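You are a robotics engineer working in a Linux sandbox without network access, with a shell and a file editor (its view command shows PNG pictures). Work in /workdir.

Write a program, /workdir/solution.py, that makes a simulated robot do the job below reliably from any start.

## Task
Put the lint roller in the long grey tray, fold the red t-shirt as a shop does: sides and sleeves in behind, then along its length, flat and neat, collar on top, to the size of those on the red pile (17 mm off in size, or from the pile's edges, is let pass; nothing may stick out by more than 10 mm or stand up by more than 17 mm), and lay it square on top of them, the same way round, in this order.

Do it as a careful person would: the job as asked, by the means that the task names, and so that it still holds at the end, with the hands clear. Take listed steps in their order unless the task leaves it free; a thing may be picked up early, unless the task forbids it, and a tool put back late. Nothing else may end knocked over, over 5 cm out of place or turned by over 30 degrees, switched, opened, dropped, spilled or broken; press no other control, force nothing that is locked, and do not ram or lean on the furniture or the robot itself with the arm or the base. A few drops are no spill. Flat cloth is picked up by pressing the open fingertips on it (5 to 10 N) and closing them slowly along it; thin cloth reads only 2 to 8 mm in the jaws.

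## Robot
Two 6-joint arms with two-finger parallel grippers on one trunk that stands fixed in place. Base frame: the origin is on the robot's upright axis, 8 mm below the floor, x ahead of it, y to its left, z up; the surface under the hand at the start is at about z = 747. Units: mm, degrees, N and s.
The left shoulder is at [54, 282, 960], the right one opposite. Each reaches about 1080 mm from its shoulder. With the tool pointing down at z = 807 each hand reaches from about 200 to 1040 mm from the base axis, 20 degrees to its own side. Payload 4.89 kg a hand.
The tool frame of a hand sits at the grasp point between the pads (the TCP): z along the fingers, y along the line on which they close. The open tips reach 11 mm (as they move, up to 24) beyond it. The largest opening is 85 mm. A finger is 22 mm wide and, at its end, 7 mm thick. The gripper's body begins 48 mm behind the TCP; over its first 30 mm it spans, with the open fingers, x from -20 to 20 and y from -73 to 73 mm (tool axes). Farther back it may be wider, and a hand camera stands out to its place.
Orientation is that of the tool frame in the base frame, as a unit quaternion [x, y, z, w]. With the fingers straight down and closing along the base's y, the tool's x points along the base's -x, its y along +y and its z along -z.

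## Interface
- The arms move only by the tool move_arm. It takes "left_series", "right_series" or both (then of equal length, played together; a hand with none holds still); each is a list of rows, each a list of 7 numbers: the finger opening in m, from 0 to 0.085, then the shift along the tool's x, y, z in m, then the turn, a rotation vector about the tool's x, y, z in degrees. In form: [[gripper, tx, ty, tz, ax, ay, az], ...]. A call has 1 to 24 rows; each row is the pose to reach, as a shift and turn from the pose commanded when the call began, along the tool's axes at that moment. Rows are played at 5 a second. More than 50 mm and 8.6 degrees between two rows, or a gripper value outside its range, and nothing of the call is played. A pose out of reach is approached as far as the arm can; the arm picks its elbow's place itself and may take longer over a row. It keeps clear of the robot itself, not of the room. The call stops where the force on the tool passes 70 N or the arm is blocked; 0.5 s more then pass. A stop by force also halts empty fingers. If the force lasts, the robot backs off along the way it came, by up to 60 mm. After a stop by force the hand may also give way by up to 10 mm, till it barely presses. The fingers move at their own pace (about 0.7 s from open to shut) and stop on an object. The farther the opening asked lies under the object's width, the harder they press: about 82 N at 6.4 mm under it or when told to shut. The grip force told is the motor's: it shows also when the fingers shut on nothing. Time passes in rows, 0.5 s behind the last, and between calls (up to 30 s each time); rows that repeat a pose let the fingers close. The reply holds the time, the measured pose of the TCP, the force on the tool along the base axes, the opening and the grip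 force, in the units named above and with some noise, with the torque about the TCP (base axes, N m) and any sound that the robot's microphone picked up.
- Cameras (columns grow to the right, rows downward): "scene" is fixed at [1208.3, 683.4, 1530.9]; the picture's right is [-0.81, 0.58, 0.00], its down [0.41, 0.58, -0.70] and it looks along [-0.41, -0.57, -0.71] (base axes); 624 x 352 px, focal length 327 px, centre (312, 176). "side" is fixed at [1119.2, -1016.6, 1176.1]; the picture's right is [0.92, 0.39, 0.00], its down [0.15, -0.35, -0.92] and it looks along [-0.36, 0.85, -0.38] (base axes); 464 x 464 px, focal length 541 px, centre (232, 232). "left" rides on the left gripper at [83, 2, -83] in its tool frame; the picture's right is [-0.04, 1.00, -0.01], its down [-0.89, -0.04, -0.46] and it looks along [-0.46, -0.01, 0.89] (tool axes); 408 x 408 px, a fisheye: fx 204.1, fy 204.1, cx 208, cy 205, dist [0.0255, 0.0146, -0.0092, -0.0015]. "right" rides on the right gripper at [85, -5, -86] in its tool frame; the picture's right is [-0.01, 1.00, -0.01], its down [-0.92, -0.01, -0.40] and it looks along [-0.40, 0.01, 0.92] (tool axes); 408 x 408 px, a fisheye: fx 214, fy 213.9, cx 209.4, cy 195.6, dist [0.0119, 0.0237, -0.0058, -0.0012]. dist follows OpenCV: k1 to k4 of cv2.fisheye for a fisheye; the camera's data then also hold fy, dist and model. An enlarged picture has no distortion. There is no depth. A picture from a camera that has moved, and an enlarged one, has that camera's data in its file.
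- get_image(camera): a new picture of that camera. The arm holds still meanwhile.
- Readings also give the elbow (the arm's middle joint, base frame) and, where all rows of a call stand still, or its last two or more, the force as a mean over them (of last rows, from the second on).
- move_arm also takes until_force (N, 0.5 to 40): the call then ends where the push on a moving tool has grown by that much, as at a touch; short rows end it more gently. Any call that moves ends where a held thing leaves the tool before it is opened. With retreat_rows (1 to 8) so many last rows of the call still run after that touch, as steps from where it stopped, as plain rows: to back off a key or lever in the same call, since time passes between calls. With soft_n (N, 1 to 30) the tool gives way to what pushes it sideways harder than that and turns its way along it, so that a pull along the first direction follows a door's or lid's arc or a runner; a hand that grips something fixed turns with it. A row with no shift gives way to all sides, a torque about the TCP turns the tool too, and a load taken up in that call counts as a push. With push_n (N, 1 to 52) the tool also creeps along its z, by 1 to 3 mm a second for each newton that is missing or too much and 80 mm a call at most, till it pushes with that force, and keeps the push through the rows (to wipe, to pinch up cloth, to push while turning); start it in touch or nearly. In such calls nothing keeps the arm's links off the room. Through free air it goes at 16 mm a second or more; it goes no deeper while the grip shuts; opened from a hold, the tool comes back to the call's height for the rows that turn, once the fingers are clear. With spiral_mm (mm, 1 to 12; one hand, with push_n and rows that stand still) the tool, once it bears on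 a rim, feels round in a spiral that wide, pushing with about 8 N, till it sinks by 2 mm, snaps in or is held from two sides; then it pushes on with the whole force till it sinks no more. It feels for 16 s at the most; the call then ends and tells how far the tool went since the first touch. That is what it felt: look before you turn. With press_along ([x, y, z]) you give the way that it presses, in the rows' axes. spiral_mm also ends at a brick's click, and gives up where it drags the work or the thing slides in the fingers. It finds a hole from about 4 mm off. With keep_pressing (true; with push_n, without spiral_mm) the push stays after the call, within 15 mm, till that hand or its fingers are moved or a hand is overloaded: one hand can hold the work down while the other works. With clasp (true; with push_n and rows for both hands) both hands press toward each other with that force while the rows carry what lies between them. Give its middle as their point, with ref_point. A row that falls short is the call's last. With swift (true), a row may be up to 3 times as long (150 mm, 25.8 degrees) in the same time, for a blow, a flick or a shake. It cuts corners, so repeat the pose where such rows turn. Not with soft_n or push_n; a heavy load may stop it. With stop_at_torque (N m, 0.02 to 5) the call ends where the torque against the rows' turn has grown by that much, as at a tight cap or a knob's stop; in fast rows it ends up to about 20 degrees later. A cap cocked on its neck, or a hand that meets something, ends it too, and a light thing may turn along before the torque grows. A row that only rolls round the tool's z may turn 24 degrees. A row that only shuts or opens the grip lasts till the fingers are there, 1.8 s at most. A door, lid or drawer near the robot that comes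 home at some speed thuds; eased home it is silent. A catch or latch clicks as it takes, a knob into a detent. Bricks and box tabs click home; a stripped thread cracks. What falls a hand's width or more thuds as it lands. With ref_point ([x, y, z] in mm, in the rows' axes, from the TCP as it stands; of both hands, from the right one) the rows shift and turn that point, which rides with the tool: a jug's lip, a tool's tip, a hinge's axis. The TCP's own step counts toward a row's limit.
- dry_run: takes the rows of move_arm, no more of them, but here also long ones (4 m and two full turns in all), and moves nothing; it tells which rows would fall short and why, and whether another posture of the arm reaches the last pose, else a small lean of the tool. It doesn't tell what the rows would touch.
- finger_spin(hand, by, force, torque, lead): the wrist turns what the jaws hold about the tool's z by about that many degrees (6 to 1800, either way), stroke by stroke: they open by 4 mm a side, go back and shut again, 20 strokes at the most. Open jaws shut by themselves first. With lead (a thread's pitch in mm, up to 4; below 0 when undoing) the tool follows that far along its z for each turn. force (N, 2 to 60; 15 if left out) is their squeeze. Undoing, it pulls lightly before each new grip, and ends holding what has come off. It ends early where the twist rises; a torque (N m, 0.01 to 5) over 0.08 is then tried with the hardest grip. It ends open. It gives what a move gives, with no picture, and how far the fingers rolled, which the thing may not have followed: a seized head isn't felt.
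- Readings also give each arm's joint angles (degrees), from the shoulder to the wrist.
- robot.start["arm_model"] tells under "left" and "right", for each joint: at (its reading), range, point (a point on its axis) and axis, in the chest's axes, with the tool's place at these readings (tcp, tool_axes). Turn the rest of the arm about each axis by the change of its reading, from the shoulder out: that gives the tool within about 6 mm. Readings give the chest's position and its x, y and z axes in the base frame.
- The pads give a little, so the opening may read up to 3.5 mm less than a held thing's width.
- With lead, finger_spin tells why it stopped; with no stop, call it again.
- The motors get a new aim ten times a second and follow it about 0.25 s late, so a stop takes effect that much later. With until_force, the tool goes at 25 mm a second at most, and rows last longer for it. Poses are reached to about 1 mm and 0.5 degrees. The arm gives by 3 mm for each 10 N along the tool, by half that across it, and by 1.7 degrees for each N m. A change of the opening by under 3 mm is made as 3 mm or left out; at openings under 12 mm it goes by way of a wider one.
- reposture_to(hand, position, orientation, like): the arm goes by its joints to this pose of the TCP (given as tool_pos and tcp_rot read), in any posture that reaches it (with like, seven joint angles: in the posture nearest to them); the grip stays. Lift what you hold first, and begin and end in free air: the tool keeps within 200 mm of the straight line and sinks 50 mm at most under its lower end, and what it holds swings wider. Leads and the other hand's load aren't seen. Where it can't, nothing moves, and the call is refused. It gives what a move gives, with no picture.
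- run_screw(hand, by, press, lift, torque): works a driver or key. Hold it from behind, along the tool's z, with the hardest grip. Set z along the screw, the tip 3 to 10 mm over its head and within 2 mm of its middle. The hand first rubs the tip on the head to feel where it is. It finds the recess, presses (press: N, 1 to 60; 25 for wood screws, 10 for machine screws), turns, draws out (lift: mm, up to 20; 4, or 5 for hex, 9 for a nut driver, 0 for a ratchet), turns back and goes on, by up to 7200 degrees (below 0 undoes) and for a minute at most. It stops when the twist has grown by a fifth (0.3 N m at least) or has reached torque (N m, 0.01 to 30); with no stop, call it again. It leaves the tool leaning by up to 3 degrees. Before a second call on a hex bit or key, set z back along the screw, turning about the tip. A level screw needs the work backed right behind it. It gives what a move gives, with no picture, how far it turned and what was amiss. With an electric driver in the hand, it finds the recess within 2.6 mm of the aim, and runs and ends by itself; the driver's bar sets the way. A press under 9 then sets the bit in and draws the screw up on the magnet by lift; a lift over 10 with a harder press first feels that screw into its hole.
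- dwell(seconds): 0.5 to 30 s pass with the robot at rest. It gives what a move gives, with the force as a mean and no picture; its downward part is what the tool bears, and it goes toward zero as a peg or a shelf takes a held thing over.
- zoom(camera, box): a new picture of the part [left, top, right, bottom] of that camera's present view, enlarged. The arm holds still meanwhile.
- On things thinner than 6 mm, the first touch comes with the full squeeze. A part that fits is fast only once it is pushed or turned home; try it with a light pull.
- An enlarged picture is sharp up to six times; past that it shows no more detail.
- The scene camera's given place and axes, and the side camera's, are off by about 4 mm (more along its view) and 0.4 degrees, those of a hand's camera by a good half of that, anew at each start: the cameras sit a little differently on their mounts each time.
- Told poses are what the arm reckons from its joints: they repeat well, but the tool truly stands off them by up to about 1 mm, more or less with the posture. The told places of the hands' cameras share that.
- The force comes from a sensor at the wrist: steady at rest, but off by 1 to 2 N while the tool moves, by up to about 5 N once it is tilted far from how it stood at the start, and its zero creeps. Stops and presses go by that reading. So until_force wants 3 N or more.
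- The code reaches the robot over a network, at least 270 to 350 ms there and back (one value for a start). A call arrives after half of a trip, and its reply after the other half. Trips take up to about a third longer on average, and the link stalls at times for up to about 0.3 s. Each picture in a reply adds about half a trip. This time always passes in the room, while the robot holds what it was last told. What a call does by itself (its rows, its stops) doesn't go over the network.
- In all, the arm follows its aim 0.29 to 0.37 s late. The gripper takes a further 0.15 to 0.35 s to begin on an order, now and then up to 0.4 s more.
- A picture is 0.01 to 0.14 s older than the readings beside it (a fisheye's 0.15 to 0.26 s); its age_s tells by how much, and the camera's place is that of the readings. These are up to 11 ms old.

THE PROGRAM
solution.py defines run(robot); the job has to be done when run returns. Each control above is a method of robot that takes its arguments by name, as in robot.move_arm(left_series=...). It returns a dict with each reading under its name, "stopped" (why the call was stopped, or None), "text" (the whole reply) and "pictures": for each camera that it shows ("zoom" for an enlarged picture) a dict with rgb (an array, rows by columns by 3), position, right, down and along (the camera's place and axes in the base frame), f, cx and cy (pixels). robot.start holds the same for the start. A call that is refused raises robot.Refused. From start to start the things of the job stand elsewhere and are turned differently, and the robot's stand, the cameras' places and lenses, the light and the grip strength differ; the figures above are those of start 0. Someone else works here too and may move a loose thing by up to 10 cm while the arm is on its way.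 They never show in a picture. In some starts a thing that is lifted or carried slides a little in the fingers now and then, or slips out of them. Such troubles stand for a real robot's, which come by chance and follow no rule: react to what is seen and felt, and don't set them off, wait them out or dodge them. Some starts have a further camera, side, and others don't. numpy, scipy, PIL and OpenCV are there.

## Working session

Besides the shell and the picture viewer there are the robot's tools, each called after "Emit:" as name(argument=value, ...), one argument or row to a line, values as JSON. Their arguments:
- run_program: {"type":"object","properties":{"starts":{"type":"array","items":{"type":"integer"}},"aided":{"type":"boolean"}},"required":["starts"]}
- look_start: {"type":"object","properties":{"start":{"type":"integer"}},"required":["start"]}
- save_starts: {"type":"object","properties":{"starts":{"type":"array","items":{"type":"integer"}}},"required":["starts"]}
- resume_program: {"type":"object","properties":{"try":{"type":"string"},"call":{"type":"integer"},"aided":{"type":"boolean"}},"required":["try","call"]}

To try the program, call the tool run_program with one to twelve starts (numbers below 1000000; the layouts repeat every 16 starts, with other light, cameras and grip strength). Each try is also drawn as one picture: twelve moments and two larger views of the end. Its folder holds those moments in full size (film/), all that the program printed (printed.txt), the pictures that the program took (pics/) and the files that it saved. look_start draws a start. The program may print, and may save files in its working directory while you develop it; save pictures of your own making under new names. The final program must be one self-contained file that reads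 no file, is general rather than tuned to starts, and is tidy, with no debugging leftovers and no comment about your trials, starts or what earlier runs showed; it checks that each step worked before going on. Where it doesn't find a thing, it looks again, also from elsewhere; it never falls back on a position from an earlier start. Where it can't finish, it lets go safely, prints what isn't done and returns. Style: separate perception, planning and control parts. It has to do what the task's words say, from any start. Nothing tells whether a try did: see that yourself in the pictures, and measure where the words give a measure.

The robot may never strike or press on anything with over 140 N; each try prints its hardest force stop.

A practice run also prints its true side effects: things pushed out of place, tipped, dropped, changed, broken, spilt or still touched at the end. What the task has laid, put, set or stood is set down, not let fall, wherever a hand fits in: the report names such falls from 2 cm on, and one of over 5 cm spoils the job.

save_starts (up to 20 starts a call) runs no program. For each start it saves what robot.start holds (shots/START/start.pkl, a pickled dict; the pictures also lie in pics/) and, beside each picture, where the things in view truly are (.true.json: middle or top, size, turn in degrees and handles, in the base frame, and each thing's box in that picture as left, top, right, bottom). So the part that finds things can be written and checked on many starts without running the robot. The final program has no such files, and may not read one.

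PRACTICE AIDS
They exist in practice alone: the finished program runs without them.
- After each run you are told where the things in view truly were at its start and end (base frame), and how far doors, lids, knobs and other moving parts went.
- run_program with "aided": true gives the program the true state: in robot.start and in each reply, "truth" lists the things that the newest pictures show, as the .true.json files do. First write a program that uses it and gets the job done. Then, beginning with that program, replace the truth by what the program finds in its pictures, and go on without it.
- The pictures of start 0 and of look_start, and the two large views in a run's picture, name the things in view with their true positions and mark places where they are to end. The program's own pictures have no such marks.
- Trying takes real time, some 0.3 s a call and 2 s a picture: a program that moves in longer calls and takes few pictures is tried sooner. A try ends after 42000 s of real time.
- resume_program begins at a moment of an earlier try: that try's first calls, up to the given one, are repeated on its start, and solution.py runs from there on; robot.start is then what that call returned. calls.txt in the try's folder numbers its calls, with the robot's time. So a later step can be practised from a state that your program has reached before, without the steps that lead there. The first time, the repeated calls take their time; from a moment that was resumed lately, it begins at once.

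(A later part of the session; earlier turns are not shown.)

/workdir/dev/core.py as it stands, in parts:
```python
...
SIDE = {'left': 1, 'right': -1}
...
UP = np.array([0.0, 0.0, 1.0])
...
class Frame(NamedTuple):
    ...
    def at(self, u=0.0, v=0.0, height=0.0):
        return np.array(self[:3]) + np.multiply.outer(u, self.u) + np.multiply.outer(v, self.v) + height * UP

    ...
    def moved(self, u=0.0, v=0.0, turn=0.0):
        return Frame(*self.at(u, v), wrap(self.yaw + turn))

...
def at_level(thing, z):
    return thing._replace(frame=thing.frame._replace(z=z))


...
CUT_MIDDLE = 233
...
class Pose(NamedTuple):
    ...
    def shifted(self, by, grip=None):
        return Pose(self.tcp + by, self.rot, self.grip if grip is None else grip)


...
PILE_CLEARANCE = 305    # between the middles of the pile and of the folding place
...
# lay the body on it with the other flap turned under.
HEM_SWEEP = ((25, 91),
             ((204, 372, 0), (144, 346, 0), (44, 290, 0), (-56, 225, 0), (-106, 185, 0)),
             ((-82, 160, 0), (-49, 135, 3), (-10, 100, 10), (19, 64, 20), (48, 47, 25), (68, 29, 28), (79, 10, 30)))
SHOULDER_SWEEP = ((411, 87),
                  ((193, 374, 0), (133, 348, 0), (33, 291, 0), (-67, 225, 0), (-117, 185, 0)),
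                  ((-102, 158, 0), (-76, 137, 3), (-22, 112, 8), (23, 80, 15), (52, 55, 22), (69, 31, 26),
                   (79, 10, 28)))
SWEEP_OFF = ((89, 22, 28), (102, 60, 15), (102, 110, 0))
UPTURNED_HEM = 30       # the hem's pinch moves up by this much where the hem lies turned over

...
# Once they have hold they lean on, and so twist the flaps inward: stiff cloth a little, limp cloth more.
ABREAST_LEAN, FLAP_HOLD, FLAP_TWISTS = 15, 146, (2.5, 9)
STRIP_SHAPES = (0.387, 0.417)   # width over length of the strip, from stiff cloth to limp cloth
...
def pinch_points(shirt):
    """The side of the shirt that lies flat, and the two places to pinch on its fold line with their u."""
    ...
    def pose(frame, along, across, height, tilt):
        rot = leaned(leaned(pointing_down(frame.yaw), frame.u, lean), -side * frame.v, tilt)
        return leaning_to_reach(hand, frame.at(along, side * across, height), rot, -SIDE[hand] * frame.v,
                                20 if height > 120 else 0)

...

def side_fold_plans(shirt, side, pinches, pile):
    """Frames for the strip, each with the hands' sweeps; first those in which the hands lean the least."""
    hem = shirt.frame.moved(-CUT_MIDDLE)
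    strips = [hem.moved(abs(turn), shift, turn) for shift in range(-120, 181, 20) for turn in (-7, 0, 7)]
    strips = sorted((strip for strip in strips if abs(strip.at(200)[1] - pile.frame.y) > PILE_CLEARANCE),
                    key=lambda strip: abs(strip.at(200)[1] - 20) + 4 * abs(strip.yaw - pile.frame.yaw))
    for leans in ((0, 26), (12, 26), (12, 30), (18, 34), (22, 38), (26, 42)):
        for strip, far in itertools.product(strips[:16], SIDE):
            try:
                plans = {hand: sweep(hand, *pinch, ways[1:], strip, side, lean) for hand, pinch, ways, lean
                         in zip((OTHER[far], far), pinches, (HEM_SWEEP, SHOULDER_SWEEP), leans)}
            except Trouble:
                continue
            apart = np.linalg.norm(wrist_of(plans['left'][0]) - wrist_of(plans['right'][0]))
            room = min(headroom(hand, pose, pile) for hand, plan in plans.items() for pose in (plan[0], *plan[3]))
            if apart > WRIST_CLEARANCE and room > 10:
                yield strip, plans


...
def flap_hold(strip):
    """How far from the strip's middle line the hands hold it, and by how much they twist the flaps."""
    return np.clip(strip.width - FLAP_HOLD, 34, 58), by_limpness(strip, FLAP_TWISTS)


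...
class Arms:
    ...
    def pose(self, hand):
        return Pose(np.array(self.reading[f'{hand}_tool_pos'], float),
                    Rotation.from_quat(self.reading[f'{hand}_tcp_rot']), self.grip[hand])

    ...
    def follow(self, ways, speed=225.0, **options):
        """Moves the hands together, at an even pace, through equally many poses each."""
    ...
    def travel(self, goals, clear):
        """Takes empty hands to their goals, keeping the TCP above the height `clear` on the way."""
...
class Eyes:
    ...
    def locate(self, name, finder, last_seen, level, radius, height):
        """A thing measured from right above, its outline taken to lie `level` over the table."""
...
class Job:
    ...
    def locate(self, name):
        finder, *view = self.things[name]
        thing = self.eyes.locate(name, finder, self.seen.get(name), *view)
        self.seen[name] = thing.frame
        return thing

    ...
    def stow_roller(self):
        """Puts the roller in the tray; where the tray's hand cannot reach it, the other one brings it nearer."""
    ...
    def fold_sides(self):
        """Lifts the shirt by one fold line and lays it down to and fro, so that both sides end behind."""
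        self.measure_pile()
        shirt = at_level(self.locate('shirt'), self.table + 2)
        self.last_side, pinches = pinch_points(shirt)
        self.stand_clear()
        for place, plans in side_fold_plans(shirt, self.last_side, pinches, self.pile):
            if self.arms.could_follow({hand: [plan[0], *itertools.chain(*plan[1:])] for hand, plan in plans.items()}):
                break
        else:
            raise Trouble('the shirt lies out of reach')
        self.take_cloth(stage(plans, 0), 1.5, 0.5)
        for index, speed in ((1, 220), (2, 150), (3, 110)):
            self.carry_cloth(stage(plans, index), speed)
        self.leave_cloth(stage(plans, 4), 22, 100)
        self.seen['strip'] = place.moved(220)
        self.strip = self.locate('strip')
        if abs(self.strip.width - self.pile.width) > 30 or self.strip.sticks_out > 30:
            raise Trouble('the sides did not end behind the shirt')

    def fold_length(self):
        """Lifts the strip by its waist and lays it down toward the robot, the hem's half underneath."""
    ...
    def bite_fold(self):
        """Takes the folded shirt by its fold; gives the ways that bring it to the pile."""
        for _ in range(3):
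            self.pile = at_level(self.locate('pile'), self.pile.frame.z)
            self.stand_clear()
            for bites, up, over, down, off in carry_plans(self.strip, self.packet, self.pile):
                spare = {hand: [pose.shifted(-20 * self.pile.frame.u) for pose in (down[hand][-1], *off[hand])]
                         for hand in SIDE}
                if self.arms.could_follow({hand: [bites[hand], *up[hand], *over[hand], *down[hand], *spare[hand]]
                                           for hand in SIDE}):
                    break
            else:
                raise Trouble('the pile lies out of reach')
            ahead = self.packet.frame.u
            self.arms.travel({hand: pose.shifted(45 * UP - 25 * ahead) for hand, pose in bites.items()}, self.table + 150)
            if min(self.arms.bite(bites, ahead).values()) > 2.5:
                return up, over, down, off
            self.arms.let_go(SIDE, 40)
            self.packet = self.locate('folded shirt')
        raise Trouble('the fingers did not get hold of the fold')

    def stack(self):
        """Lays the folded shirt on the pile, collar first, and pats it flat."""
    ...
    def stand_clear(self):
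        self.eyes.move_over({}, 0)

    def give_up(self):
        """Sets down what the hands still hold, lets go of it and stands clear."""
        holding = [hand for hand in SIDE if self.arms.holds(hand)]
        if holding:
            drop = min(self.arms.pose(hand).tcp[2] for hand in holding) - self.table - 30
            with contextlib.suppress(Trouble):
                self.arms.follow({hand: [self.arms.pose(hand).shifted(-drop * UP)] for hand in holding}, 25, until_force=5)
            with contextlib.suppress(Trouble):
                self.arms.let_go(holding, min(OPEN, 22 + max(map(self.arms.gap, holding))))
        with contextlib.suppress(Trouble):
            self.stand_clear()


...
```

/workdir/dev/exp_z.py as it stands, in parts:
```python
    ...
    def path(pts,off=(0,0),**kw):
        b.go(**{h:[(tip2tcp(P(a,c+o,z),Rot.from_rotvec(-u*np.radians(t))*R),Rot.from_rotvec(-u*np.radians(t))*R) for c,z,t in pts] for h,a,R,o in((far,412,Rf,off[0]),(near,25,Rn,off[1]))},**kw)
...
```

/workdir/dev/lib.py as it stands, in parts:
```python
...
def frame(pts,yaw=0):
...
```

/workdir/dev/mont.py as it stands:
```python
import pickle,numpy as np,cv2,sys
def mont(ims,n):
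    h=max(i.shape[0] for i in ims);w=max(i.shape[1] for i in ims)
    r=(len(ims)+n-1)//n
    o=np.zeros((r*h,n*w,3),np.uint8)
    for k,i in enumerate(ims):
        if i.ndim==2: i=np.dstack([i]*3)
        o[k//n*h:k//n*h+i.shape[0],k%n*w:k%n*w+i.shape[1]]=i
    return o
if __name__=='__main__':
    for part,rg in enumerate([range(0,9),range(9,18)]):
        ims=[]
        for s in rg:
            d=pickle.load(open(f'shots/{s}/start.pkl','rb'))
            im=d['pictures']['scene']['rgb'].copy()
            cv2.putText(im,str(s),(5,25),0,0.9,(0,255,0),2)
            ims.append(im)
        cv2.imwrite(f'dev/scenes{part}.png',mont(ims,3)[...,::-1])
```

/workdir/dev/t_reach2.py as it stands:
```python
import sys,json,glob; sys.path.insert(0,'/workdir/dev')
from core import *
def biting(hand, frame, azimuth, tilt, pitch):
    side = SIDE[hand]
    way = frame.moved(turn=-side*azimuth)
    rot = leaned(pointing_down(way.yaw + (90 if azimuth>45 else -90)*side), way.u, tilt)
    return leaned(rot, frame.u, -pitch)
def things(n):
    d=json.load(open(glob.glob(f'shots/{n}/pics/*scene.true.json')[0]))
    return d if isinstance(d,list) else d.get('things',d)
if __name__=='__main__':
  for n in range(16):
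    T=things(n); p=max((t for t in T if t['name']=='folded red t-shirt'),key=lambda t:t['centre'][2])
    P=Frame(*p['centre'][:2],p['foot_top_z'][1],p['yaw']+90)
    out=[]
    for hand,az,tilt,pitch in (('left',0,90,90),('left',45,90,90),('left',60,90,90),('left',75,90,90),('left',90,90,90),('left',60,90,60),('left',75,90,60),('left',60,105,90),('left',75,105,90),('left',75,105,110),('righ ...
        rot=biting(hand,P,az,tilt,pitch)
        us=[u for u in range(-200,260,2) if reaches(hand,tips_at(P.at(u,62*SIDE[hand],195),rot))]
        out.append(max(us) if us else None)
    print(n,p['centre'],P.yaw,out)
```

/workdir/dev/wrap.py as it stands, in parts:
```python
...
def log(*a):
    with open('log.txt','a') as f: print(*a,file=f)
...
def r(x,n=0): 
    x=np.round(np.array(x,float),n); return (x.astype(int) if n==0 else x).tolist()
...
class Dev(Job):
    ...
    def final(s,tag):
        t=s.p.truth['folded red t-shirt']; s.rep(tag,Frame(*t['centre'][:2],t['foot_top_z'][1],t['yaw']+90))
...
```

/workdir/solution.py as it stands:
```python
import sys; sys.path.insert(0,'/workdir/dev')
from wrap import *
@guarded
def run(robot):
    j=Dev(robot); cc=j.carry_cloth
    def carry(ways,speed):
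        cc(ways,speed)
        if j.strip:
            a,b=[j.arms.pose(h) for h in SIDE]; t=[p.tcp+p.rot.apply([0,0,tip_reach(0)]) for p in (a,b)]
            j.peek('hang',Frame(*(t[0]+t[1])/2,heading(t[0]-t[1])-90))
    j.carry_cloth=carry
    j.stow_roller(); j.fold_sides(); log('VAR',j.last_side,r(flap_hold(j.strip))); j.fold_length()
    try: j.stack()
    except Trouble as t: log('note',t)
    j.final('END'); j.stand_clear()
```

```bash
cd /workdir && python - <<'E'
s=open('dev/core.py').read()
def rep(a,b):
    global s
    assert s.count(a)==1,a
    s=s.replace(a,b)
a=s.index('HEM_SWEEP = '); b=s.index('SWEEP_OFF = ')
s=s[:a]+'''HEM_SWEEP = (
    (25, 92),
    ((202, 372, 0), (142, 345, 0), (42, 286, 0), (-58, 222, 0), (-109, 185, 0)),
    ((-84, 160, 0), (-50, 135, 3), (-10, 100, 10), (20, 64, 20), (49, 47, 25), (69, 29, 28), (80, 10, 30)))
SHOULDER_SWEEP = (
    (411, 85),
    ((197, 373, 0), (137, 347, 0), (38, 290, 0), (-60, 225, 0), (-110, 185, 0)),
    ((-96, 158, 0), (-72, 137, 3), (-21, 112, 8), (22, 80, 15), (50, 55, 22), (67, 31, 26), (77, 10, 28)))
'''+s[b:]
rep("15, 146, (2.5, 9)","15, 146, (4, 9)")
rep('''def side_fold_plans(shirt, side, pinches, pile):
    """Frames for the strip, each with the hands' sweeps; first those in which the hands lean the least."""
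    hem = shirt.frame.moved(-CUT_MIDDLE)
    strips = [hem.moved(abs(turn), shift, turn) for shift in range(-120, 181, 20) for turn in (-7, 0, 7)]
    strips = sorted((strip for strip in strips if abs(strip.at(200)[1] - pile.frame.y) > PILE_CLEARANCE),
                    key=lambda strip: abs(strip.at(200)[1] - 20) + 4 * abs(strip.yaw - pile.frame.yaw))
    for leans in ((0, 26), (12, 26), (12, 30), (18, 34), (22, 38), (26, 42)):
        for strip, far in itertools.product(strips[:16], SIDE):
''','''def strip_places(hem, pile, turns):
    """Frames for the strip's hem that keep clear of the pile; first those in front of the robot."""
    places = [hem.moved(abs(turn), shift, turn) for shift in range(-120, 181, 20) for turn in turns]
    return sorted((place for place in places if abs(place.at(200)[1] - pile.frame.y) > PILE_CLEARANCE),
                  key=lambda place: abs(place.at(200)[1] - 20) + 4 * abs(place.yaw - pile.frame.yaw))[:16]


def side_fold_plans(side, pinches, pile):
    """Frames for the strip, each with the hands' sweeps; first those in which the hands lean the least.

    Last come those that turn the collar toward the pinched side, since the hem's corner then lags.
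    """
    hem = pinches[0][0].moved(-pinches[0][1], -side * HEM_SWEEP[0][1])
    for turns, leans in itertools.product(((0, -7 * side), (7 * side,)), SWEEP_LEANS):
        for strip, far in itertools.product(strip_places(hem, pile, turns), SIDE):
''')
rep("UPTURNED_HEM = 30 ","SWEEP_LEANS = ((0, 26), (12, 26), (12, 30), (18, 34), (22, 38), (26, 42))    # of both hands, toward the collar\nUPTURNED_HEM = 30 ")
rep("side_fold_plans(shirt, self.last_side,","side_fold_plans(self.last_side,")
rep('''        shirt = at_level(self.locate('shirt'), self.table + 2)
        self.last_side, pinches = pinch_points(shirt)
''','''        self.last_side, pinches = pinch_points(at_level(self.locate('shirt'), self.table + 2))
''')
rep('''            self.arms.travel({hand: pose.shifted(45 * UP - 25 * ahead) for hand, pose in bites.items()}, self.table + 150)
''','''            self.arms.travel({hand: bites[hand].shifted(45 * UP - 25 * ahead) for hand in SIDE}, self.table + 150)
''')
rep('''            with contextlib.suppress(Trouble):
                self.arms.follow({hand: [self.arms.pose(hand).shifted(-drop * UP)] for hand in holding}, 25, until_force=5)
''','''            ways = {hand: [self.arms.pose(hand).shifted(-drop * UP)] for hand in holding}
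            with contextlib.suppress(Trouble):
                self.arms.follow(ways, 25, until_force=5)
''')
open('dev/core.py','w').write(s)
E
awk 'length>120{print FNR": "length}' dev/core.py; cat dev/t_side.py
```

```text
import sys,glob,pickle; sys.path.insert(0,'/workdir/dev')
from core import *
from t_reach2 import things
for n in range(16):
    T=things(n); p=max((t for t in T if t['name']=='folded red t-shirt'),key=lambda t:t['centre'][2])
    P=Frame(*p['centre'][:2],p['foot_top_z'][1],p['yaw']+90); tz=P.z-62
    pile=Folded(P,221,np.array([181.]),0,True)
    sh=[t for t in T if t['name']=='red t-shirt'][0]
    o=np.array(sh['own_corners'],float); yaw=heading(np.array(sh['neck'])-sh['centre'])
    hem=Frame(*sh['neck'][:2],tz+2,yaw).moved(-434)
    out=hem.at(*np.vstack([cut_outline(s) for s in (1,-1)]).T)[:,:2]
    pl=list(itertools.islice(side_fold_plans(Shirt(hem.moved(CUT_MIDDLE),out,True),pile),5))
    print(n,np.round(hem),len(pl),np.round(pl[0][0]),{h:round(float(np.degrees(np.arccos(min(1,-q[0].rot.apply([0,0,1])[2]))))) for h,q in pl[0][1].items()})
```

```bash
cd /workdir && sed -i 's/    pl=list(itertools.islice(side_fold_plans(Shirt(hem.moved(CUT_MIDDLE),out,True),pile),5))/    side=-1 if n in(8,9,10,12,15) else 1; pl=list(itertools.islice(side_fold_plans(side,[(hem.moved(u,side*v),u) for u,v in (HEM_SWEEP[0],SHOULDER_SWEEP[0])],pile),5))/' dev/t_side.py && python dev/t_side.py; cat > dev/exp_023.py <<'E'
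import sys; sys.path.insert(0,'/workdir/dev')
from wrap import *
@guarded
def run(robot):
    j=Dev(robot)
    j.stow_roller(); j.fold_sides(); log('VAR',j.last_side,r(flap_hold(j.strip))); j.fold_length()
    try: j.stack()
    except Trouble as t: log('note',t)
    j.final('END'); j.stand_clear()
E
cp dev/exp_023.py solution.py; cp dev/core.py dev/core_023.py
```

```text
0 [550. -32. 750.   1.] 5 [549.  28. 750.   1.] {'right': 0, 'left': 26}
1 [532. -41. 739.  10.] 5 [528. -21. 739.  10.] {'right': 0, 'left': 26}
2 [502. -25. 738.  -1.] 5 [502.  15. 738.  -1.] {'right': 0, 'left': 26}
3 [531.  69. 733.   6.] 5 [540. -11. 733.   6.] {'right': 0, 'left': 26}
4 [527. -15. 738.  -3.] 5 [537.  45. 738. -10.] {'right': 0, 'left': 26}
5 [541. -71. 733.  -1.] 5 [542.  29. 733.  -1.] {'right': 0, 'left': 26}
6 [522.  42. 736.   2.] 5 [529.  42. 736.  -5.] {'right': 0, 'left': 26}
7 [538. -48. 747.   2.] 5 [542.  52. 747.  -5.] {'right': 0, 'left': 26}
8 [528.   6. 747.   8.] 5 [534. -34. 747.   8.] {'left': 0, 'right': 26}
9 [527. -11. 741.  -0.] 5 [527.   9. 741.  -0.] {'left': 0, 'right': 26}
10 [544.  59. 739.  -3.] 5 [540.  -1. 739.  -3.] {'left': 0, 'right': 26}
11 [558. -65. 744.   3.] 5 [559.  75. 744.  -4.] {'right': 0, 'left': 26}
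12 [524. -14. 746.  10.] 5 [528. -33. 746.  10.] {'left': 0, 'right': 26}
13 [535.  33. 749.   5.] 5 [542.  34. 749.  -2.] {'right': 0, 'left': 26}
14 [561.  46. 752.   1.] 5 [561.  66. 752.   1.] {'right': 0, 'left': 26}
15 [547. -61. 750.   5.] 5 [547. -61. 750.   5.] {'left': 0, 'right': 26}
```

Emit:
run_program(
  starts=[305,309,310,311,312,313,314,316,318,319,328,332],
  aided=true,
)

```text
start 305: the program ran to its end; ended at 226 s after 99 calls; force stops 0; side effects: none; picture: runs/023_start305/film.png
truly, at the start (base frame, mm): lint roller middle [579.0, 355.0, 758.0], turned -37.0 degrees; roller tray top [939.0, -402.0, 740.0], turned -91.0 degrees; red t-shirt middle [759.0, 0.0, 739.0], its own corners (two of the hem, then the upper outer ends) [[502.0, 122.0, 738.0], [561.0, -205.0, 739.0], [917.0, -228.0, 739.0], [827.0, 268.0, 739.0]], the middle of its top edge [959.0, 36.0, 738.0], 100% lying open; folded red t-shirt middle [675.0, -421.0, 788.0], turned -80.0 degrees; folded red t-shirt middle [676.0, -416.0, 767.0], turned -79.0 degrees; folded red t-shirt middle [683.0, -422.0, 746.0], turned -82.0 degrees
truly, at the end (base frame, mm): lint roller middle [940.0, -400.0, 762.0], turned 179.0 degrees; roller tray top [939.0, -402.0, 740.0], turned -91.0 degrees; red t-shirt middle [664.0, -425.0, 810.0], its own corners (two of the hem, then the upper outer ends) [[771.0, -393.0, 809.0], [777.0, -433.0, 809.0], [702.0, -380.0, 808.0], [707.0, -479.0, 814.0]], the middle of its top edge [768.0, -397.0, 814.0], 27% lying open; folded red t-shirt middle [674.0, -420.0, 788.0], turned -80.0 degrees; folded red t-shirt middle [674.0, -416.0, 767.0], turned -79.0 degrees; folded red t-shirt middle [682.0, -422.0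, 746.0], turned -81.0 degrees

start 309: the program ran to its end; ended at 208 s after 83 calls; force stops 0; side effects: none; picture: runs/023_start309/film.png
truly, at the start (base frame, mm): lint roller middle [746.0, 235.0, 751.0], turned -117.0 degrees; roller tray top [874.0, -539.0, 734.0], turned -101.0 degrees; red t-shirt middle [773.0, -73.0, 733.0], its own corners (two of the hem, then the upper outer ends) [[543.0, 96.0, 732.0], [539.0, -237.0, 733.0], [885.0, -326.0, 733.0], [890.0, 179.0, 733.0]], the middle of its top edge [975.0, -75.0, 732.0], 100% lying open; folded red t-shirt middle [614.0, -380.0, 782.0], turned -94.0 degrees; folded red t-shirt middle [616.0, -379.0, 761.0], turned -93.0 degrees; folded red t-shirt middle [619.0, -387.0, 740.0], turned -95.0 degrees; long grey tray middle [874.0, -539.0, 742.0], turned -101.0 degrees
truly, at the end (base frame, mm): lint roller middle [870.0, -543.0, 755.0], turned 169.0 degrees; roller tray top [874.0, -539.0, 734.0], turned -101.0 degrees; red t-shirt middle [610.0, -380.0, 804.0], its own corners (two of the hem, then the upper outer ends) [[704.0, -356.0, 803.0], [700.0, -384.0, 805.0], [668.0, -336.0, 801.0], [651.0, -438.0, 806.0]], the middle of its top edge [723.0, -379.0, 794.0], 28% lying open; folded red t-shirt middle [614.0, -380.0, 782.0], turned -94.0 degrees; folded red t-shirt middle [616.0, -379.0, 761.0], turned -93.0 degrees; folded red t-shirt middle [619.0, -387.0, 740.0], turned -95.0 degrees

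start 310: the program ran to its end; ended at 234 s after 101 calls; force stops 0; side effects: none; picture: runs/023_start310/film.png
truly, at the start (base frame, mm): lint roller middle [723.0, 353.0, 754.0], turned -93.0 degrees; roller tray top [872.0, -389.0, 737.0], turned -68.0 degrees; red t-shirt middle [752.0, 50.0, 737.0], its own corners (two of the hem, then the upper outer ends) [[513.0, 192.0, 735.0], [539.0, -139.0, 735.0], [853.0, -97.0, 748.0], [852.0, 304.0, 736.0]], the middle of its top edge [956.0, 57.0, 735.0], 96% lying open; folded red t-shirt middle [646.0, -310.0, 785.0], turned -93.0 degrees; folded red t-shirt middle [644.0, -312.0, 764.0], turned -91.0 degrees; folded red t-shirt middle [650.0, -320.0, 743.0], turned -94.0 degrees; child shirts carton middle [1053.0, 470.0, 836.0], turned -91.0 degrees
truly, at the end (base frame, mm): lint roller middle [872.0, -396.0, 758.0], turned -158.0 degrees; roller tray top [872.0, -389.0, 737.0], turned -68.0 degrees; red t-shirt middle [635.0, -311.0, 807.0], its own corners (two of the hem, then the upper outer ends) [[735.0, -300.0, 808.0], [735.0, -326.0, 806.0], [676.0, -260.0, 805.0], [678.0, -378.0, 810.0]], the middle of its top edge [748.0, -312.0, 803.0], 26% lying open; folded red t-shirt middle [646.0, -310.0, 785.0], turned -93.0 degrees; folded red t-shirt middle [644.0, -312.0, 764.0], turned -91.0 degrees; folded red t-shirt middle [650.0, -320.0, 743.0], turned -94.0 degrees

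start 311: the program ran to its end; ended at 283 s after 113 calls; force stops 0; side effects: none; picture: runs/023_start311/film.png
truly, at the start (base frame, mm): lint roller middle [811.0, 335.0, 767.0], turned -106.0 degrees; roller tray top [861.0, -494.0, 748.0], turned -82.0 degrees; red t-shirt middle [769.0, -40.0, 747.0], its own corners (two of the hem, then the upper outer ends) [[532.0, 118.0, 746.0], [543.0, -215.0, 747.0], [893.0, -288.0, 747.0], [875.0, 216.0, 747.0]], the middle of its top edge [972.0, -33.0, 746.0], 100% lying open; folded red t-shirt middle [640.0, -398.0, 797.0], turned -94.0 degrees; folded red t-shirt middle [639.0, -399.0, 775.0], turned -92.0 degrees; folded red t-shirt middle [644.0, -407.0, 755.0], turned -95.0 degrees; child shirts carton middle [1096.0, 338.0, 845.0], turned -90.0 degrees
truly, at the end (base frame, mm): lint roller middle [863.0, -499.0, 770.0], turned -169.0 degrees; roller tray top [861.0, -494.0, 748.0], turned -82.0 degrees; red t-shirt middle [632.0, -397.0, 819.0], its own corners (two of the hem, then the upper outer ends) [[746.0, -356.0, 814.0], [723.0, -402.0, 822.0], [687.0, -345.0, 817.0], [670.0, -457.0, 824.0]], the middle of its top edge [744.0, -404.0, 817.0], 27% lying open; folded red t-shirt middle [634.0, -396.0, 797.0], turned -93.0 degrees; folded red t-shirt middle [635.0, -397.0, 775.0], turned -92.0 degrees; folded red t-shirt middle [640.0, -405.0, 755.0], turned -95.0 degrees

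start 312: the program ran to its end; ended at 243 s after 117 calls; force stops 0; side effects: none; picture: runs/023_start312/film.png
truly, at the start (base frame, mm): lint roller middle [711.0, 377.0, 765.0], turned -70.0 degrees; roller tray top [940.0, -331.0, 748.0], turned -83.0 degrees; red t-shirt middle [769.0, 39.0, 747.0], its own corners (two of the hem, then the upper outer ends) [[516.0, 172.0, 746.0], [567.0, -158.0, 747.0], [923.0, -187.0, 746.0], [865.0, 287.0, 745.0]], the middle of its top edge [958.0, 65.0, 762.0], 100% lying open; folded red t-shirt middle [685.0, -410.0, 796.0], turned -93.0 degrees; folded red t-shirt middle [684.0, -416.0, 775.0], turned -92.0 degrees; folded red t-shirt middle [690.0, -424.0, 754.0], turned -95.0 degrees; long grey tray middle [940.0, -331.0, 757.0], turned -83.0 degrees
truly, at the end (base frame, mm): lint roller middle [938.0, -333.0, 769.0], turned -173.0 degrees; roller tray top [940.0, -331.0, 748.0], turned -83.0 degrees; red t-shirt middle [680.0, -407.0, 818.0], its own corners (two of the hem, then the upper outer ends) [[773.0, -390.0, 818.0], [781.0, -437.0, 813.0], [715.0, -345.0, 820.0], [722.0, -451.0, 815.0]], the middle of its top edge [787.0, -403.0, 809.0], 25% lying open; folded red t-shirt middle [682.0, -410.0, 796.0], turned -93.0 degrees; folded red t-shirt middle [681.0, -416.0, 775.0], turned -92.0 degrees; folded red t-shirt middle [687.0, -423.0, 754.0], turned -94.0 degrees

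start 313: the program ran to its end; ended at 229 s after 96 calls; force stops 0; side effects: none; picture: runs/023_start313/film.png
truly, at the start (base frame, mm): lint roller middle [704.0, 385.0, 760.0], turned 137.0 degrees; roller tray top [848.0, -425.0, 742.0], turned -103.0 degrees; red t-shirt middle [766.0, -12.0, 742.0], its own corners (two of the hem, then the upper outer ends) [[719.0, 66.0, 757.0], [524.0, -167.0, 743.0], [870.0, -264.0, 741.0], [877.0, 241.0, 741.0]], the middle of its top edge [961.0, -12.0, 740.0], 94% lying open; folded red t-shirt middle [583.0, -360.0, 790.0], turned -93.0 degrees; folded red t-shirt middle [584.0, -358.0, 769.0], turned -91.0 degrees; folded red t-shirt middle [589.0, -365.0, 748.0], turned -94.0 degrees; long grey tray middle [848.0, -425.0, 751.0], turned -103.0 degrees
truly, at the end (base frame, mm): lint roller middle [848.0, -426.0, 764.0], turned -13.0 degrees; roller tray top [848.0, -425.0, 742.0], turned -103.0 degrees; red t-shirt middle [574.0, -356.0, 813.0], its own corners (two of the hem, then the upper outer ends) [[680.0, -347.0, 813.0], [671.0, -372.0, 817.0], [604.0, -295.0, 814.0], [610.0, -392.0, 810.0]], the middle of its top edge [686.0, -360.0, 817.0], 27% lying open; folded red t-shirt middle [581.0, -359.0, 790.0], turned -92.0 degrees; folded red t-shirt middle [582.0, -357.0, 769.0], turned -91.0 degrees; folded red t-shirt middle [588.0, -364.0, 748.0], turned -93.0 degrees

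start 314: the program ran to its end; ended at 273 s after 112 calls; force stops 0; side effects: none; picture: runs/023_start314/film.png
truly, at the start (base frame, mm): lint roller middle [798.0, 410.0, 758.0], turned -66.0 degrees; roller tray top [866.0, -378.0, 740.0], turned -98.0 degrees; red t-shirt middle [776.0, 45.0, 739.0], its own corners (two of the hem, then the upper outer ends) [[641.0, 146.0, 754.0], [533.0, -102.0, 738.0], [874.0, -213.0, 739.0], [902.0, 290.0, 738.0]], the middle of its top edge [977.0, 33.0, 738.0], 100% lying open; folded red t-shirt middle [610.0, -330.0, 788.0], turned -92.0 degrees; folded red t-shirt middle [611.0, -327.0, 767.0], turned -91.0 degrees; folded red t-shirt middle [617.0, -335.0, 746.0], turned -94.0 degrees; long grey tray middle [866.0, -378.0, 749.0], turned -98.0 degrees; child shirts carton middle [1003.0, -514.0, 830.0], turned -98.0 degrees
truly, at the end (base frame, mm): lint roller middle [862.0, -380.0, 761.0], turned 172.0 degrees; roller tray top [866.0, -378.0, 740.0], turned -98.0 degrees; red t-shirt middle [597.0, -329.0, 810.0], its own corners (two of the hem, then the upper outer ends) [[701.0, -319.0, 809.0], [708.0, -368.0, 805.0], [629.0, -271.0, 815.0], [650.0, -362.0, 808.0]], the middle of its top edge [704.0, -337.0, 811.0], 28% lying open; folded red t-shirt middle [609.0, -331.0, 788.0], turned -93.0 degrees; folded red t-shirt middle [610.0, -327.0, 767.0], turned -91.0 degrees; folded red t-shirt middle [616.0, -335.0, 746.0], turned -94.0 degrees

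start 316: the program ran to its end; ended at 139 s after 64 calls; force stops 0; side effects: child tee is still touched; picture: runs/023_start316/film.png
truly, at the start (base frame, mm): lint roller middle [671.0, 373.0, 765.0], turned 26.0 degrees; roller tray top [898.0, -414.0, 747.0], turned -110.0 degrees; red t-shirt middle [763.0, 28.0, 746.0], its own corners (two of the hem, then the upper outer ends) [[518.0, 169.0, 745.0], [552.0, -163.0, 745.0], [910.0, -200.0, 745.0], [860.0, 280.0, 745.0]], the middle of its top edge [952.0, 61.0, 745.0], 100% lying open; folded red t-shirt middle [648.0, -343.0, 795.0], turned -95.0 degrees; folded red t-shirt middle [646.0, -347.0, 774.0], turned -94.0 degrees; folded red t-shirt middle [652.0, -355.0, 753.0], turned -96.0 degrees
truly, at the end (base frame, mm): lint roller middle [901.0, -411.0, 768.0], turned -20.0 degrees; roller tray top [898.0, -414.0, 747.0], turned -110.0 degrees; red t-shirt middle [761.0, 26.0, 756.0], its own corners (two of the hem, then the upper outer ends) [[532.0, 14.0, 745.0], [534.0, -26.0, 745.0], [858.0, 107.0, 749.0], [866.0, -7.0, 744.0]], the middle of its top edge [958.0, 47.0, 745.0], 45% lying open; folded red t-shirt middle [646.0, -347.0, 774.0], turned -94.0 degrees; folded red t-shirt middle [648.0, -343.0, 795.0], turned -95.0 degrees; folded red t-shirt middle [652.0, -355.0, 753.0], turned -96.0 degrees; long grey tray middle [898.0, -414.0, 755.0], turned -110.0 degrees
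EXC

start 318: the program ran to its end; ended at 279 s after 112 calls; force stops 0; side effects: none; picture: runs/023_start318/film.png
truly, at the start (base frame, mm): lint roller middle [796.0, 436.0, 772.0], turned -153.0 degrees; roller tray top [856.0, -381.0, 753.0], turned -86.0 degrees; red t-shirt middle [793.0, 48.0, 752.0], its own corners (two of the hem, then the upper outer ends) [[560.0, 213.0, 751.0], [562.0, -120.0, 752.0], [909.0, -203.0, 752.0], [905.0, 301.0, 752.0]], the middle of its top edge [995.0, 50.0, 751.0], 100% lying open; folded red t-shirt middle [626.0, -388.0, 801.0], turned -94.0 degrees; folded red t-shirt middle [626.0, -388.0, 780.0], turned -93.0 degrees; folded red t-shirt middle [630.0, -395.0, 759.0], turned -96.0 degrees
truly, at the end (base frame, mm): lint roller middle [850.0, -385.0, 776.0], turned -175.0 degrees; roller tray top [856.0, -381.0, 753.0], turned -86.0 degrees; red t-shirt middle [613.0, -388.0, 823.0], its own corners (two of the hem, then the upper outer ends) [[710.0, -372.0, 825.0], [707.0, -390.0, 827.0], [655.0, -328.0, 821.0], [639.0, -454.0, 832.0]], the middle of its top edge [727.0, -400.0, 820.0], 27% lying open; folded red t-shirt middle [622.0, -388.0, 801.0], turned -94.0 degrees; folded red t-shirt middle [622.0, -388.0, 780.0], turned -93.0 degrees; folded red t-shirt middle [627.0, -396.0, 759.0], turned -96.0 degrees

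start 319: the program ran to its end; ended at 220 s after 96 calls; force stops 0; side effects: none; picture: runs/023_start319/film.png
truly, at the start (base frame, mm): lint roller middle [733.0, 326.0, 769.0], turned 88.0 degrees; roller tray top [893.0, -474.0, 751.0], turned -95.0 degrees; red t-shirt middle [786.0, -39.0, 750.0], its own corners (two of the hem, then the upper outer ends) [[555.0, 125.0, 749.0], [559.0, -209.0, 749.0], [912.0, -277.0, 749.0], [906.0, 201.0, 749.0]], the middle of its top edge [979.0, -21.0, 749.0], 100% lying open; folded red t-shirt middle [617.0, -436.0, 799.0], turned -100.0 degrees; folded red t-shirt middle [615.0, -439.0, 778.0], turned -99.0 degrees; folded red t-shirt middle [620.0, -448.0, 757.0], turned -102.0 degrees; long grey tray middle [893.0, -474.0, 760.0], turned -95.0 degrees
truly, at the end (base frame, mm): lint roller middle [898.0, -468.0, 773.0], turned -5.0 degrees; roller tray top [895.0, -474.0, 751.0], turned -95.0 degrees; red t-shirt middle [605.0, -431.0, 821.0], its own corners (two of the hem, then the upper outer ends) [[700.0, -445.0, 820.0], [687.0, -472.0, 821.0], [647.0, -374.0, 824.0], [646.0, -492.0, 819.0]], the middle of its top edge [718.0, -453.0, 813.0], 27% lying open; folded red t-shirt middle [617.0, -436.0, 799.0], turned -100.0 degrees; folded red t-shirt middle [615.0, -439.0, 778.0], turned -99.0 degrees; folded red t-shirt middle [620.0, -448.0, 757.0], turned -102.0 degrees

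start 328: the program ran to its end; ended at 242 s after 121 calls; force stops 0; side effects: none; picture: runs/023_start328/film.png
truly, at the start (base frame, mm): lint roller middle [711.0, 377.0, 765.0], turned -70.0 degrees; roller tray top [940.0, -331.0, 748.0], turned -83.0 degrees; red t-shirt middle [769.0, 39.0, 747.0], its own corners (two of the hem, then the upper outer ends) [[516.0, 172.0, 746.0], [567.0, -158.0, 747.0], [923.0, -187.0, 746.0], [865.0, 287.0, 745.0]], the middle of its top edge [958.0, 65.0, 762.0], 100% lying open; folded red t-shirt middle [685.0, -410.0, 796.0], turned -93.0 degrees; folded red t-shirt middle [684.0, -416.0, 775.0], turned -92.0 degrees; folded red t-shirt middle [690.0, -424.0, 754.0], turned -95.0 degrees; child shirts carton middle [1047.0, 459.0, 839.0], turned -83.0 degrees
truly, at the end (base frame, mm): lint roller middle [940.0, -337.0, 769.0], turned -173.0 degrees; roller tray top [941.0, -331.0, 748.0], turned -83.0 degrees; red t-shirt middle [680.0, -406.0, 817.0], its own corners (two of the hem, then the upper outer ends) [[781.0, -406.0, 814.0], [779.0, -434.0, 812.0], [719.0, -343.0, 821.0], [743.0, -455.0, 817.0]], the middle of its top edge [793.0, -398.0, 812.0], 26% lying open; folded red t-shirt middle [677.0, -409.0, 796.0], turned -93.0 degrees; folded red t-shirt middle [681.0, -415.0, 775.0], turned -92.0 degrees; folded red t-shirt middle [687.0, -423.0, 754.0], turned -95.0 degrees

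start 332: the program ran to its end; ended at 151 s after 75 calls; force stops 0; side effects: child tee is still touched; picture: runs/023_start332/film.png
truly, at the start (base frame, mm): lint roller middle [671.0, 373.0, 765.0], turned 26.0 degrees; roller tray top [898.0, -414.0, 747.0], turned -110.0 degrees; red t-shirt middle [763.0, 28.0, 746.0], its own corners (two of the hem, then the upper outer ends) [[518.0, 169.0, 745.0], [552.0, -163.0, 745.0], [910.0, -200.0, 745.0], [860.0, 280.0, 745.0]], the middle of its top edge [952.0, 61.0, 745.0], 100% lying open; folded red t-shirt middle [648.0, -343.0, 795.0], turned -95.0 degrees; folded red t-shirt middle [646.0, -347.0, 774.0], turned -94.0 degrees; folded red t-shirt middle [652.0, -355.0, 753.0], turned -96.0 degrees
truly, at the end (base frame, mm): lint roller middle [899.0, -405.0, 768.0], turned -20.0 degrees; roller tray top [897.0, -414.0, 747.0], turned -110.0 degrees; red t-shirt middle [771.0, -6.0, 759.0], its own corners (two of the hem, then the upper outer ends) [[544.0, -25.0, 745.0], [543.0, -62.0, 745.0], [866.0, 73.0, 749.0], [875.0, -36.0, 744.0]], the middle of its top edge [966.0, 15.0, 750.0], 45% lying open; folded red t-shirt middle [646.0, -347.0, 774.0], turned -94.0 degrees; folded red t-shirt middle [648.0, -343.0, 795.0], turned -95.0 degrees; folded red t-shirt middle [652.0, -355.0, 753.0], turned -96.0 degrees; long grey tray middle [897.0, -414.0, 755.0], turned -110.0 degrees
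EXC
```

```bash
cd /workdir && python dev/e.py 023; for n in 316 332; do grep -c dry runs/023_start$n/log.txt; grep dry runs/023_start$n/log.txt | tail -2 | cut -c1-200; tail -3 runs/023_start$n/log.txt | cut -c1-200; tail -5 runs/023_start$n/moves.txt | cut -c1-420; done; grep -c dry runs/023_start312/log.txt;  grep dry runs/023_start312/log.txt | cut -c1-130 | head -20; python dev/sw.py 023
```

```text
305 |436[176,177,170]o1 1 [34,7] |224[166,178,185]o6 |227[170,193,202]o6 t31 hem[100,10][99,-31] nk[97,6] [[85,96],[-104,80],[-99,-87],[82,-103]]
309 |435[172,171,170]o1 1 [34,5] |233[166,176,182]o5 |227[166,184,191]o6 t28 hem[88,30][86,2] nk[109,9] [[89,103],[-109,78],[-97,-88],[111,-90]]
310 |434[172,167,163]o2 1 [34,4] |225[153,163,171]o5 |227[161,173,178]o7 t27 hem[88,15][90,-11] nk[102,3] [[89,92],[-109,73],[-105,-80],[97,-86]]
311 |442[177,176,169]o1 1 [34,6] |229[174,172,173]o4 |235[174,188,193]o5 t32 hem[110,46][89,-1] nk[110,-2] [[101,84],[-97,84],[-97,-87],[106,-93]]
312 |430[177,170,164]o3 -1 [34,6] |225[160,162,167]o1 |220[163,168,175]o3 t28 hem[90,25][100,-22] nk[104,12] [[-102,75],[-97,-82],[106,-78],[106,89]]
313 |436[186,177,167]o6 -1 [34,7] |231[170,171,171]o2 |233[169,179,183]o2 t32 hem[99,15][90,-10] nk[105,3] [[95,92],[-105,82],[-102,-84],[96,-84]]
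314 |437[182,178,170]o2 -1 [34,8] |225[171,181,188]o6 |226[173,193,199]o4 t28 hem[91,17][101,-32] nk[95,-1] [[81,97],[-111,80],[-104,-88],[95,-89]]
316 !e commanded pose is now the measured one
318 |441[176,177,168]o1 1 [34,6] |234[174,173,174]o2 |229[172,175,178]o3 t30 hem[87,22][85,4] nk[106,-5] [[98,83],[-109,81],[-98,-88],[103,-90]]
319 |434[173,171,165]o2 -1 [34,5] |235[165,171,173]o4 |231[166,176,183]o4 t29 hem[83,6][75,-23] nk[102,1] [[-106,85],[-115,-74],[95,-87],[99,91]]
328 |432[177,170,154]o3 -1 [34,5] |229[154,167,176]o7 |232[156,178,188]o6 t27 hem[104,8][103,-20] nk[115,17] [[-94,71],[-92,-78],[110,-78],[99,101]]
332 !.FellShort: a hand fell short of its way
2
 dry left hand would fall short: row 14, 15 (row 14: the arm would meet the other arm; short by 3.0 mm and 0.0 degrees; another posture of the arm reaches the last pose) right hand would fall short: r
 dry left hand would fall short: row 14, 15 (row 14: the arm would meet the other arm; short by 12.0 mm and 2.0 degrees; another posture of the arm reaches the last pose) right hand would fall short: 
    raise Trouble(f'the arm was stopped: {stopped}')
core.Trouble: the arm was stopped: stopped in row 14 (left hand): the arm was blocked (arm near the other arm); the commanded pose is now the measured one

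60 [122] rt138 l:[561.8, -80.7, 770.3] g30.4 F[2.8, -0.3, 6.8] r:[929.3, -18.4, 770.4] g30.0 F[0.6, -0.8, 3.2]  
61 [128] rt244 l:[561.8, -81.2, 771.2] g3.6 F[0.6, 0.2, 5.1] r:[928.8, -17.9, 771.2] g4.0 F[0.0, 0.1, 2.1]  
62 [131] rt330 l:[579.7, -210.8, 1138.9] g3.6 F[1.2, 0.1, -0.4] r:[955.9, -153.7, 1137.8] g4.0 F[-0.2, 0.7, -0.8]  
63 [135] rt427 l:[538.2, 99.1, 953.8] g3.6 F[0.8, -0.6, 0.2] r:[912.7, 144.6, 949.2] g3.6 F[0.8, 1.1, -1.6]  
64 [138] rt535 l:[559.5, -77.4, 807.1] g3.6 F[-2.0, -0.1, 0.6] r:[937.4, -22.4, 811.6] g3.6 F[0.4, 0.6, -2.1] stopped in row 14 (left hand): the arm was blocked (arm near the other arm); the commanded pose is now the measured one 
15
 dry left hand would fall short: row 5, 13 (row 5: the arm would meet the other arm; short by 27.0 mm and 0.0 degrees; another posture of the arm reaches the last pose) right hand would fall short: ro
 dry left hand would fall short: row 16 (row 16: the arm would meet the other arm; short by 13.0 mm and 1.0 degrees; another posture of the arm reaches the last pose) right hand would fall short: row 
    raise FellShort('a hand fell short of its way')
core.FellShort: a hand fell short of its way

71 [133] rt149 l:[566.2, -83.4, 771.5] g29.7 F[0.7, 0.0, 7.5] r:[931.0, -19.5, 770.6] g30.0 F[-1.7, 3.3, 4.4]  
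72 [139] rt257 l:[566.6, -83.6, 771.8] g2.8 F[0.1, -0.3, 5.4] r:[930.9, -19.6, 771.1] g3.1 F[-1.7, 2.9, 3.3]  
73 [144] rt330 l:[591.2, -251.3, 1137.6] g2.5 F[0.8, -0.3, 0.1] r:[966.3, -190.2, 1135.8] g3.1 F[-1.3, 2.8, -1.3]  
74 [147] rt384 l:[545.7, 56.5, 953.5] g2.5 F[0.9, -1.0, 1.3] r:[920.0, 112.5, 950.3] g3.1 F[-0.8, 2.3, -1.2]  
75 [151] rt439 l:[572.4, -118.1, 804.3] g2.5 F[1.1, -0.2, 0.2] r:[945.0, -46.4, 821.4] g3.1 F[-0.4, 2.7, -2.0]  ['right hand out of reach, approached as far as the arm can: row 12 (row 12: the arm would meet the other arm; short by 20.0 mm and 3.0 degrees)']
21
 dry left hand would fall short: row 14, 15 (row 14: the arm would meet the other arm; short by 9.0 mm and 1.0 degrees; another po
 dry left hand would fall short: row 14, 15 (row 14: the arm would meet the other arm; short by 18.0 mm and 3.0 degrees; another p
 dry left hand would fall short: row 14, 15 (row 14: the arm would meet the other arm; short by 27.0 mm and 4.0 degrees; another p
 dry left hand would fall short: row 14, 15 (row 14: the arm would meet the other arm; short by 36.0 mm and 5.0 degrees; another p
 dry left hand would fall short: row 14, 15 (row 14: the arm would meet the other arm; short by 6.0 mm and 1.0 degrees; another po
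 dry left hand would fall short: row 14, 15 (row 14: the arm would meet the other arm; short by 15.0 mm and 2.0 degrees; another p
 dry left hand would fall short: row 14, 15 (row 14: the arm would meet the other arm; short by 24.0 mm and 3.0 degrees; another p
 dry left hand would fall short: row 14, 15 (row 14: the arm would meet the other arm; short by 34.0 mm and 5.0 degrees; another p
 dry left hand would fall short: row 13, 14, 15 (row 13: the arm would meet the other arm; short by 13.0 mm and 3.0 degrees; anoth
 dry left hand would fall short: row 14, 15 (row 14: the arm would meet the other arm; short by 4.0 mm and 1.0 degrees; another po
 dry left hand would fall short: row 15 (row 15: the arm would meet the other arm; short by 17.0 mm and 2.0 degrees; another postu
 dry left hand would fall short: row 14, 15 (row 14: the arm would meet the other arm; short by 13.0 mm and 2.0 degrees; another p
 dry left hand would fall short: row 5, 6, 13, 14 (row 5: the arm would meet the other arm; short by 38.0 mm and 1.0 degrees; anot
 dry left hand would fall short: row 14, 15 (row 14: the arm would meet the other arm; short by 22.0 mm and 3.0 degrees; another p
 dry left hand would fall short: row 5, 6, 13, 14 (row 5: the arm would meet the other arm; short by 39.0 mm and 2.0 degrees; anot
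 dry left hand would fall short: row 5, 13, 14 (row 5: the arm would meet the other arm; short by 37.0 mm and 0.0 degrees; another
 dry left hand would fall short: row 13, 14, 17, 18, 19 (row 13: the arm would meet the other arm; short by 38.0 mm and 8.0 degree
 dry left hand would fall short: row 5, 6, 12, 13 (row 5: the arm would meet the other arm; short by 39.0 mm and 3.0 degrees; anot
 dry left hand would fall short: row 12, 13 (row 12: the arm would meet the other arm; short by 3.0 mm and 0.0 degrees; another po
 dry left hand would fall short: row 5, 6, 12, 13 (row 5: the arm would meet the other arm; short by 40.0 mm and 4.0 degrees; anot
023 305 L1 s+1 W176,170 hem lo-26 up18 slv lo67 up-69 nk7 g[4.1, 3.6] turn0 shift19 d372>375
023 309 L5 s+1 W172,170 hem lo-7 up28 slv lo57 up-65 nk-3 g[2.5, 3.6] turn1 shift100 d374>375
023 310 L6 s+1 W172,163 hem lo-19 up13 slv lo73 up-74 nk2 g[4.3, 3.3] turn-7 shift-3 d371>376
023 311 L7 s+1 W177,169 hem lo-15 up29 slv lo72 up-69 nk3 g[4.0, 3.7] turn1 shift59 d376>376
023 312 L8 s-1 W177,164 hem lo-7 up30 slv lo39 up-65 nk-3 g[3.9, 3.1] turn8 shift61 d375>377
023 328 L8 s-1 W177,154 hem lo-9 up24 slv lo73 up-70 nk-12 g[3.9, 3.7] turn9 shift81 d371>378
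023 313 L9 s-1 W186,167 hem lo-31 up31 slv lo34 up-73 nk-10 g[2.8, 3.2] turn-0 shift-0 d346>351
023 314 L10 s-1 W182,170 hem lo-29 up23 slv lo64 up-71 nk-5 g[4.0, 3.6] turn1 shift58 d375>382
023 318 L14 s+1 W176,168 hem lo-12 up22 slv lo58 up-70 nk-2 g[2.9, 2.3] turn2 shift-1 d374>379
023 319 L15 s-1 W173,165 hem lo-6 up26 slv lo55 up-66 nk-3 g[2.8, 2.8] turn2 shift18 d371>377
```

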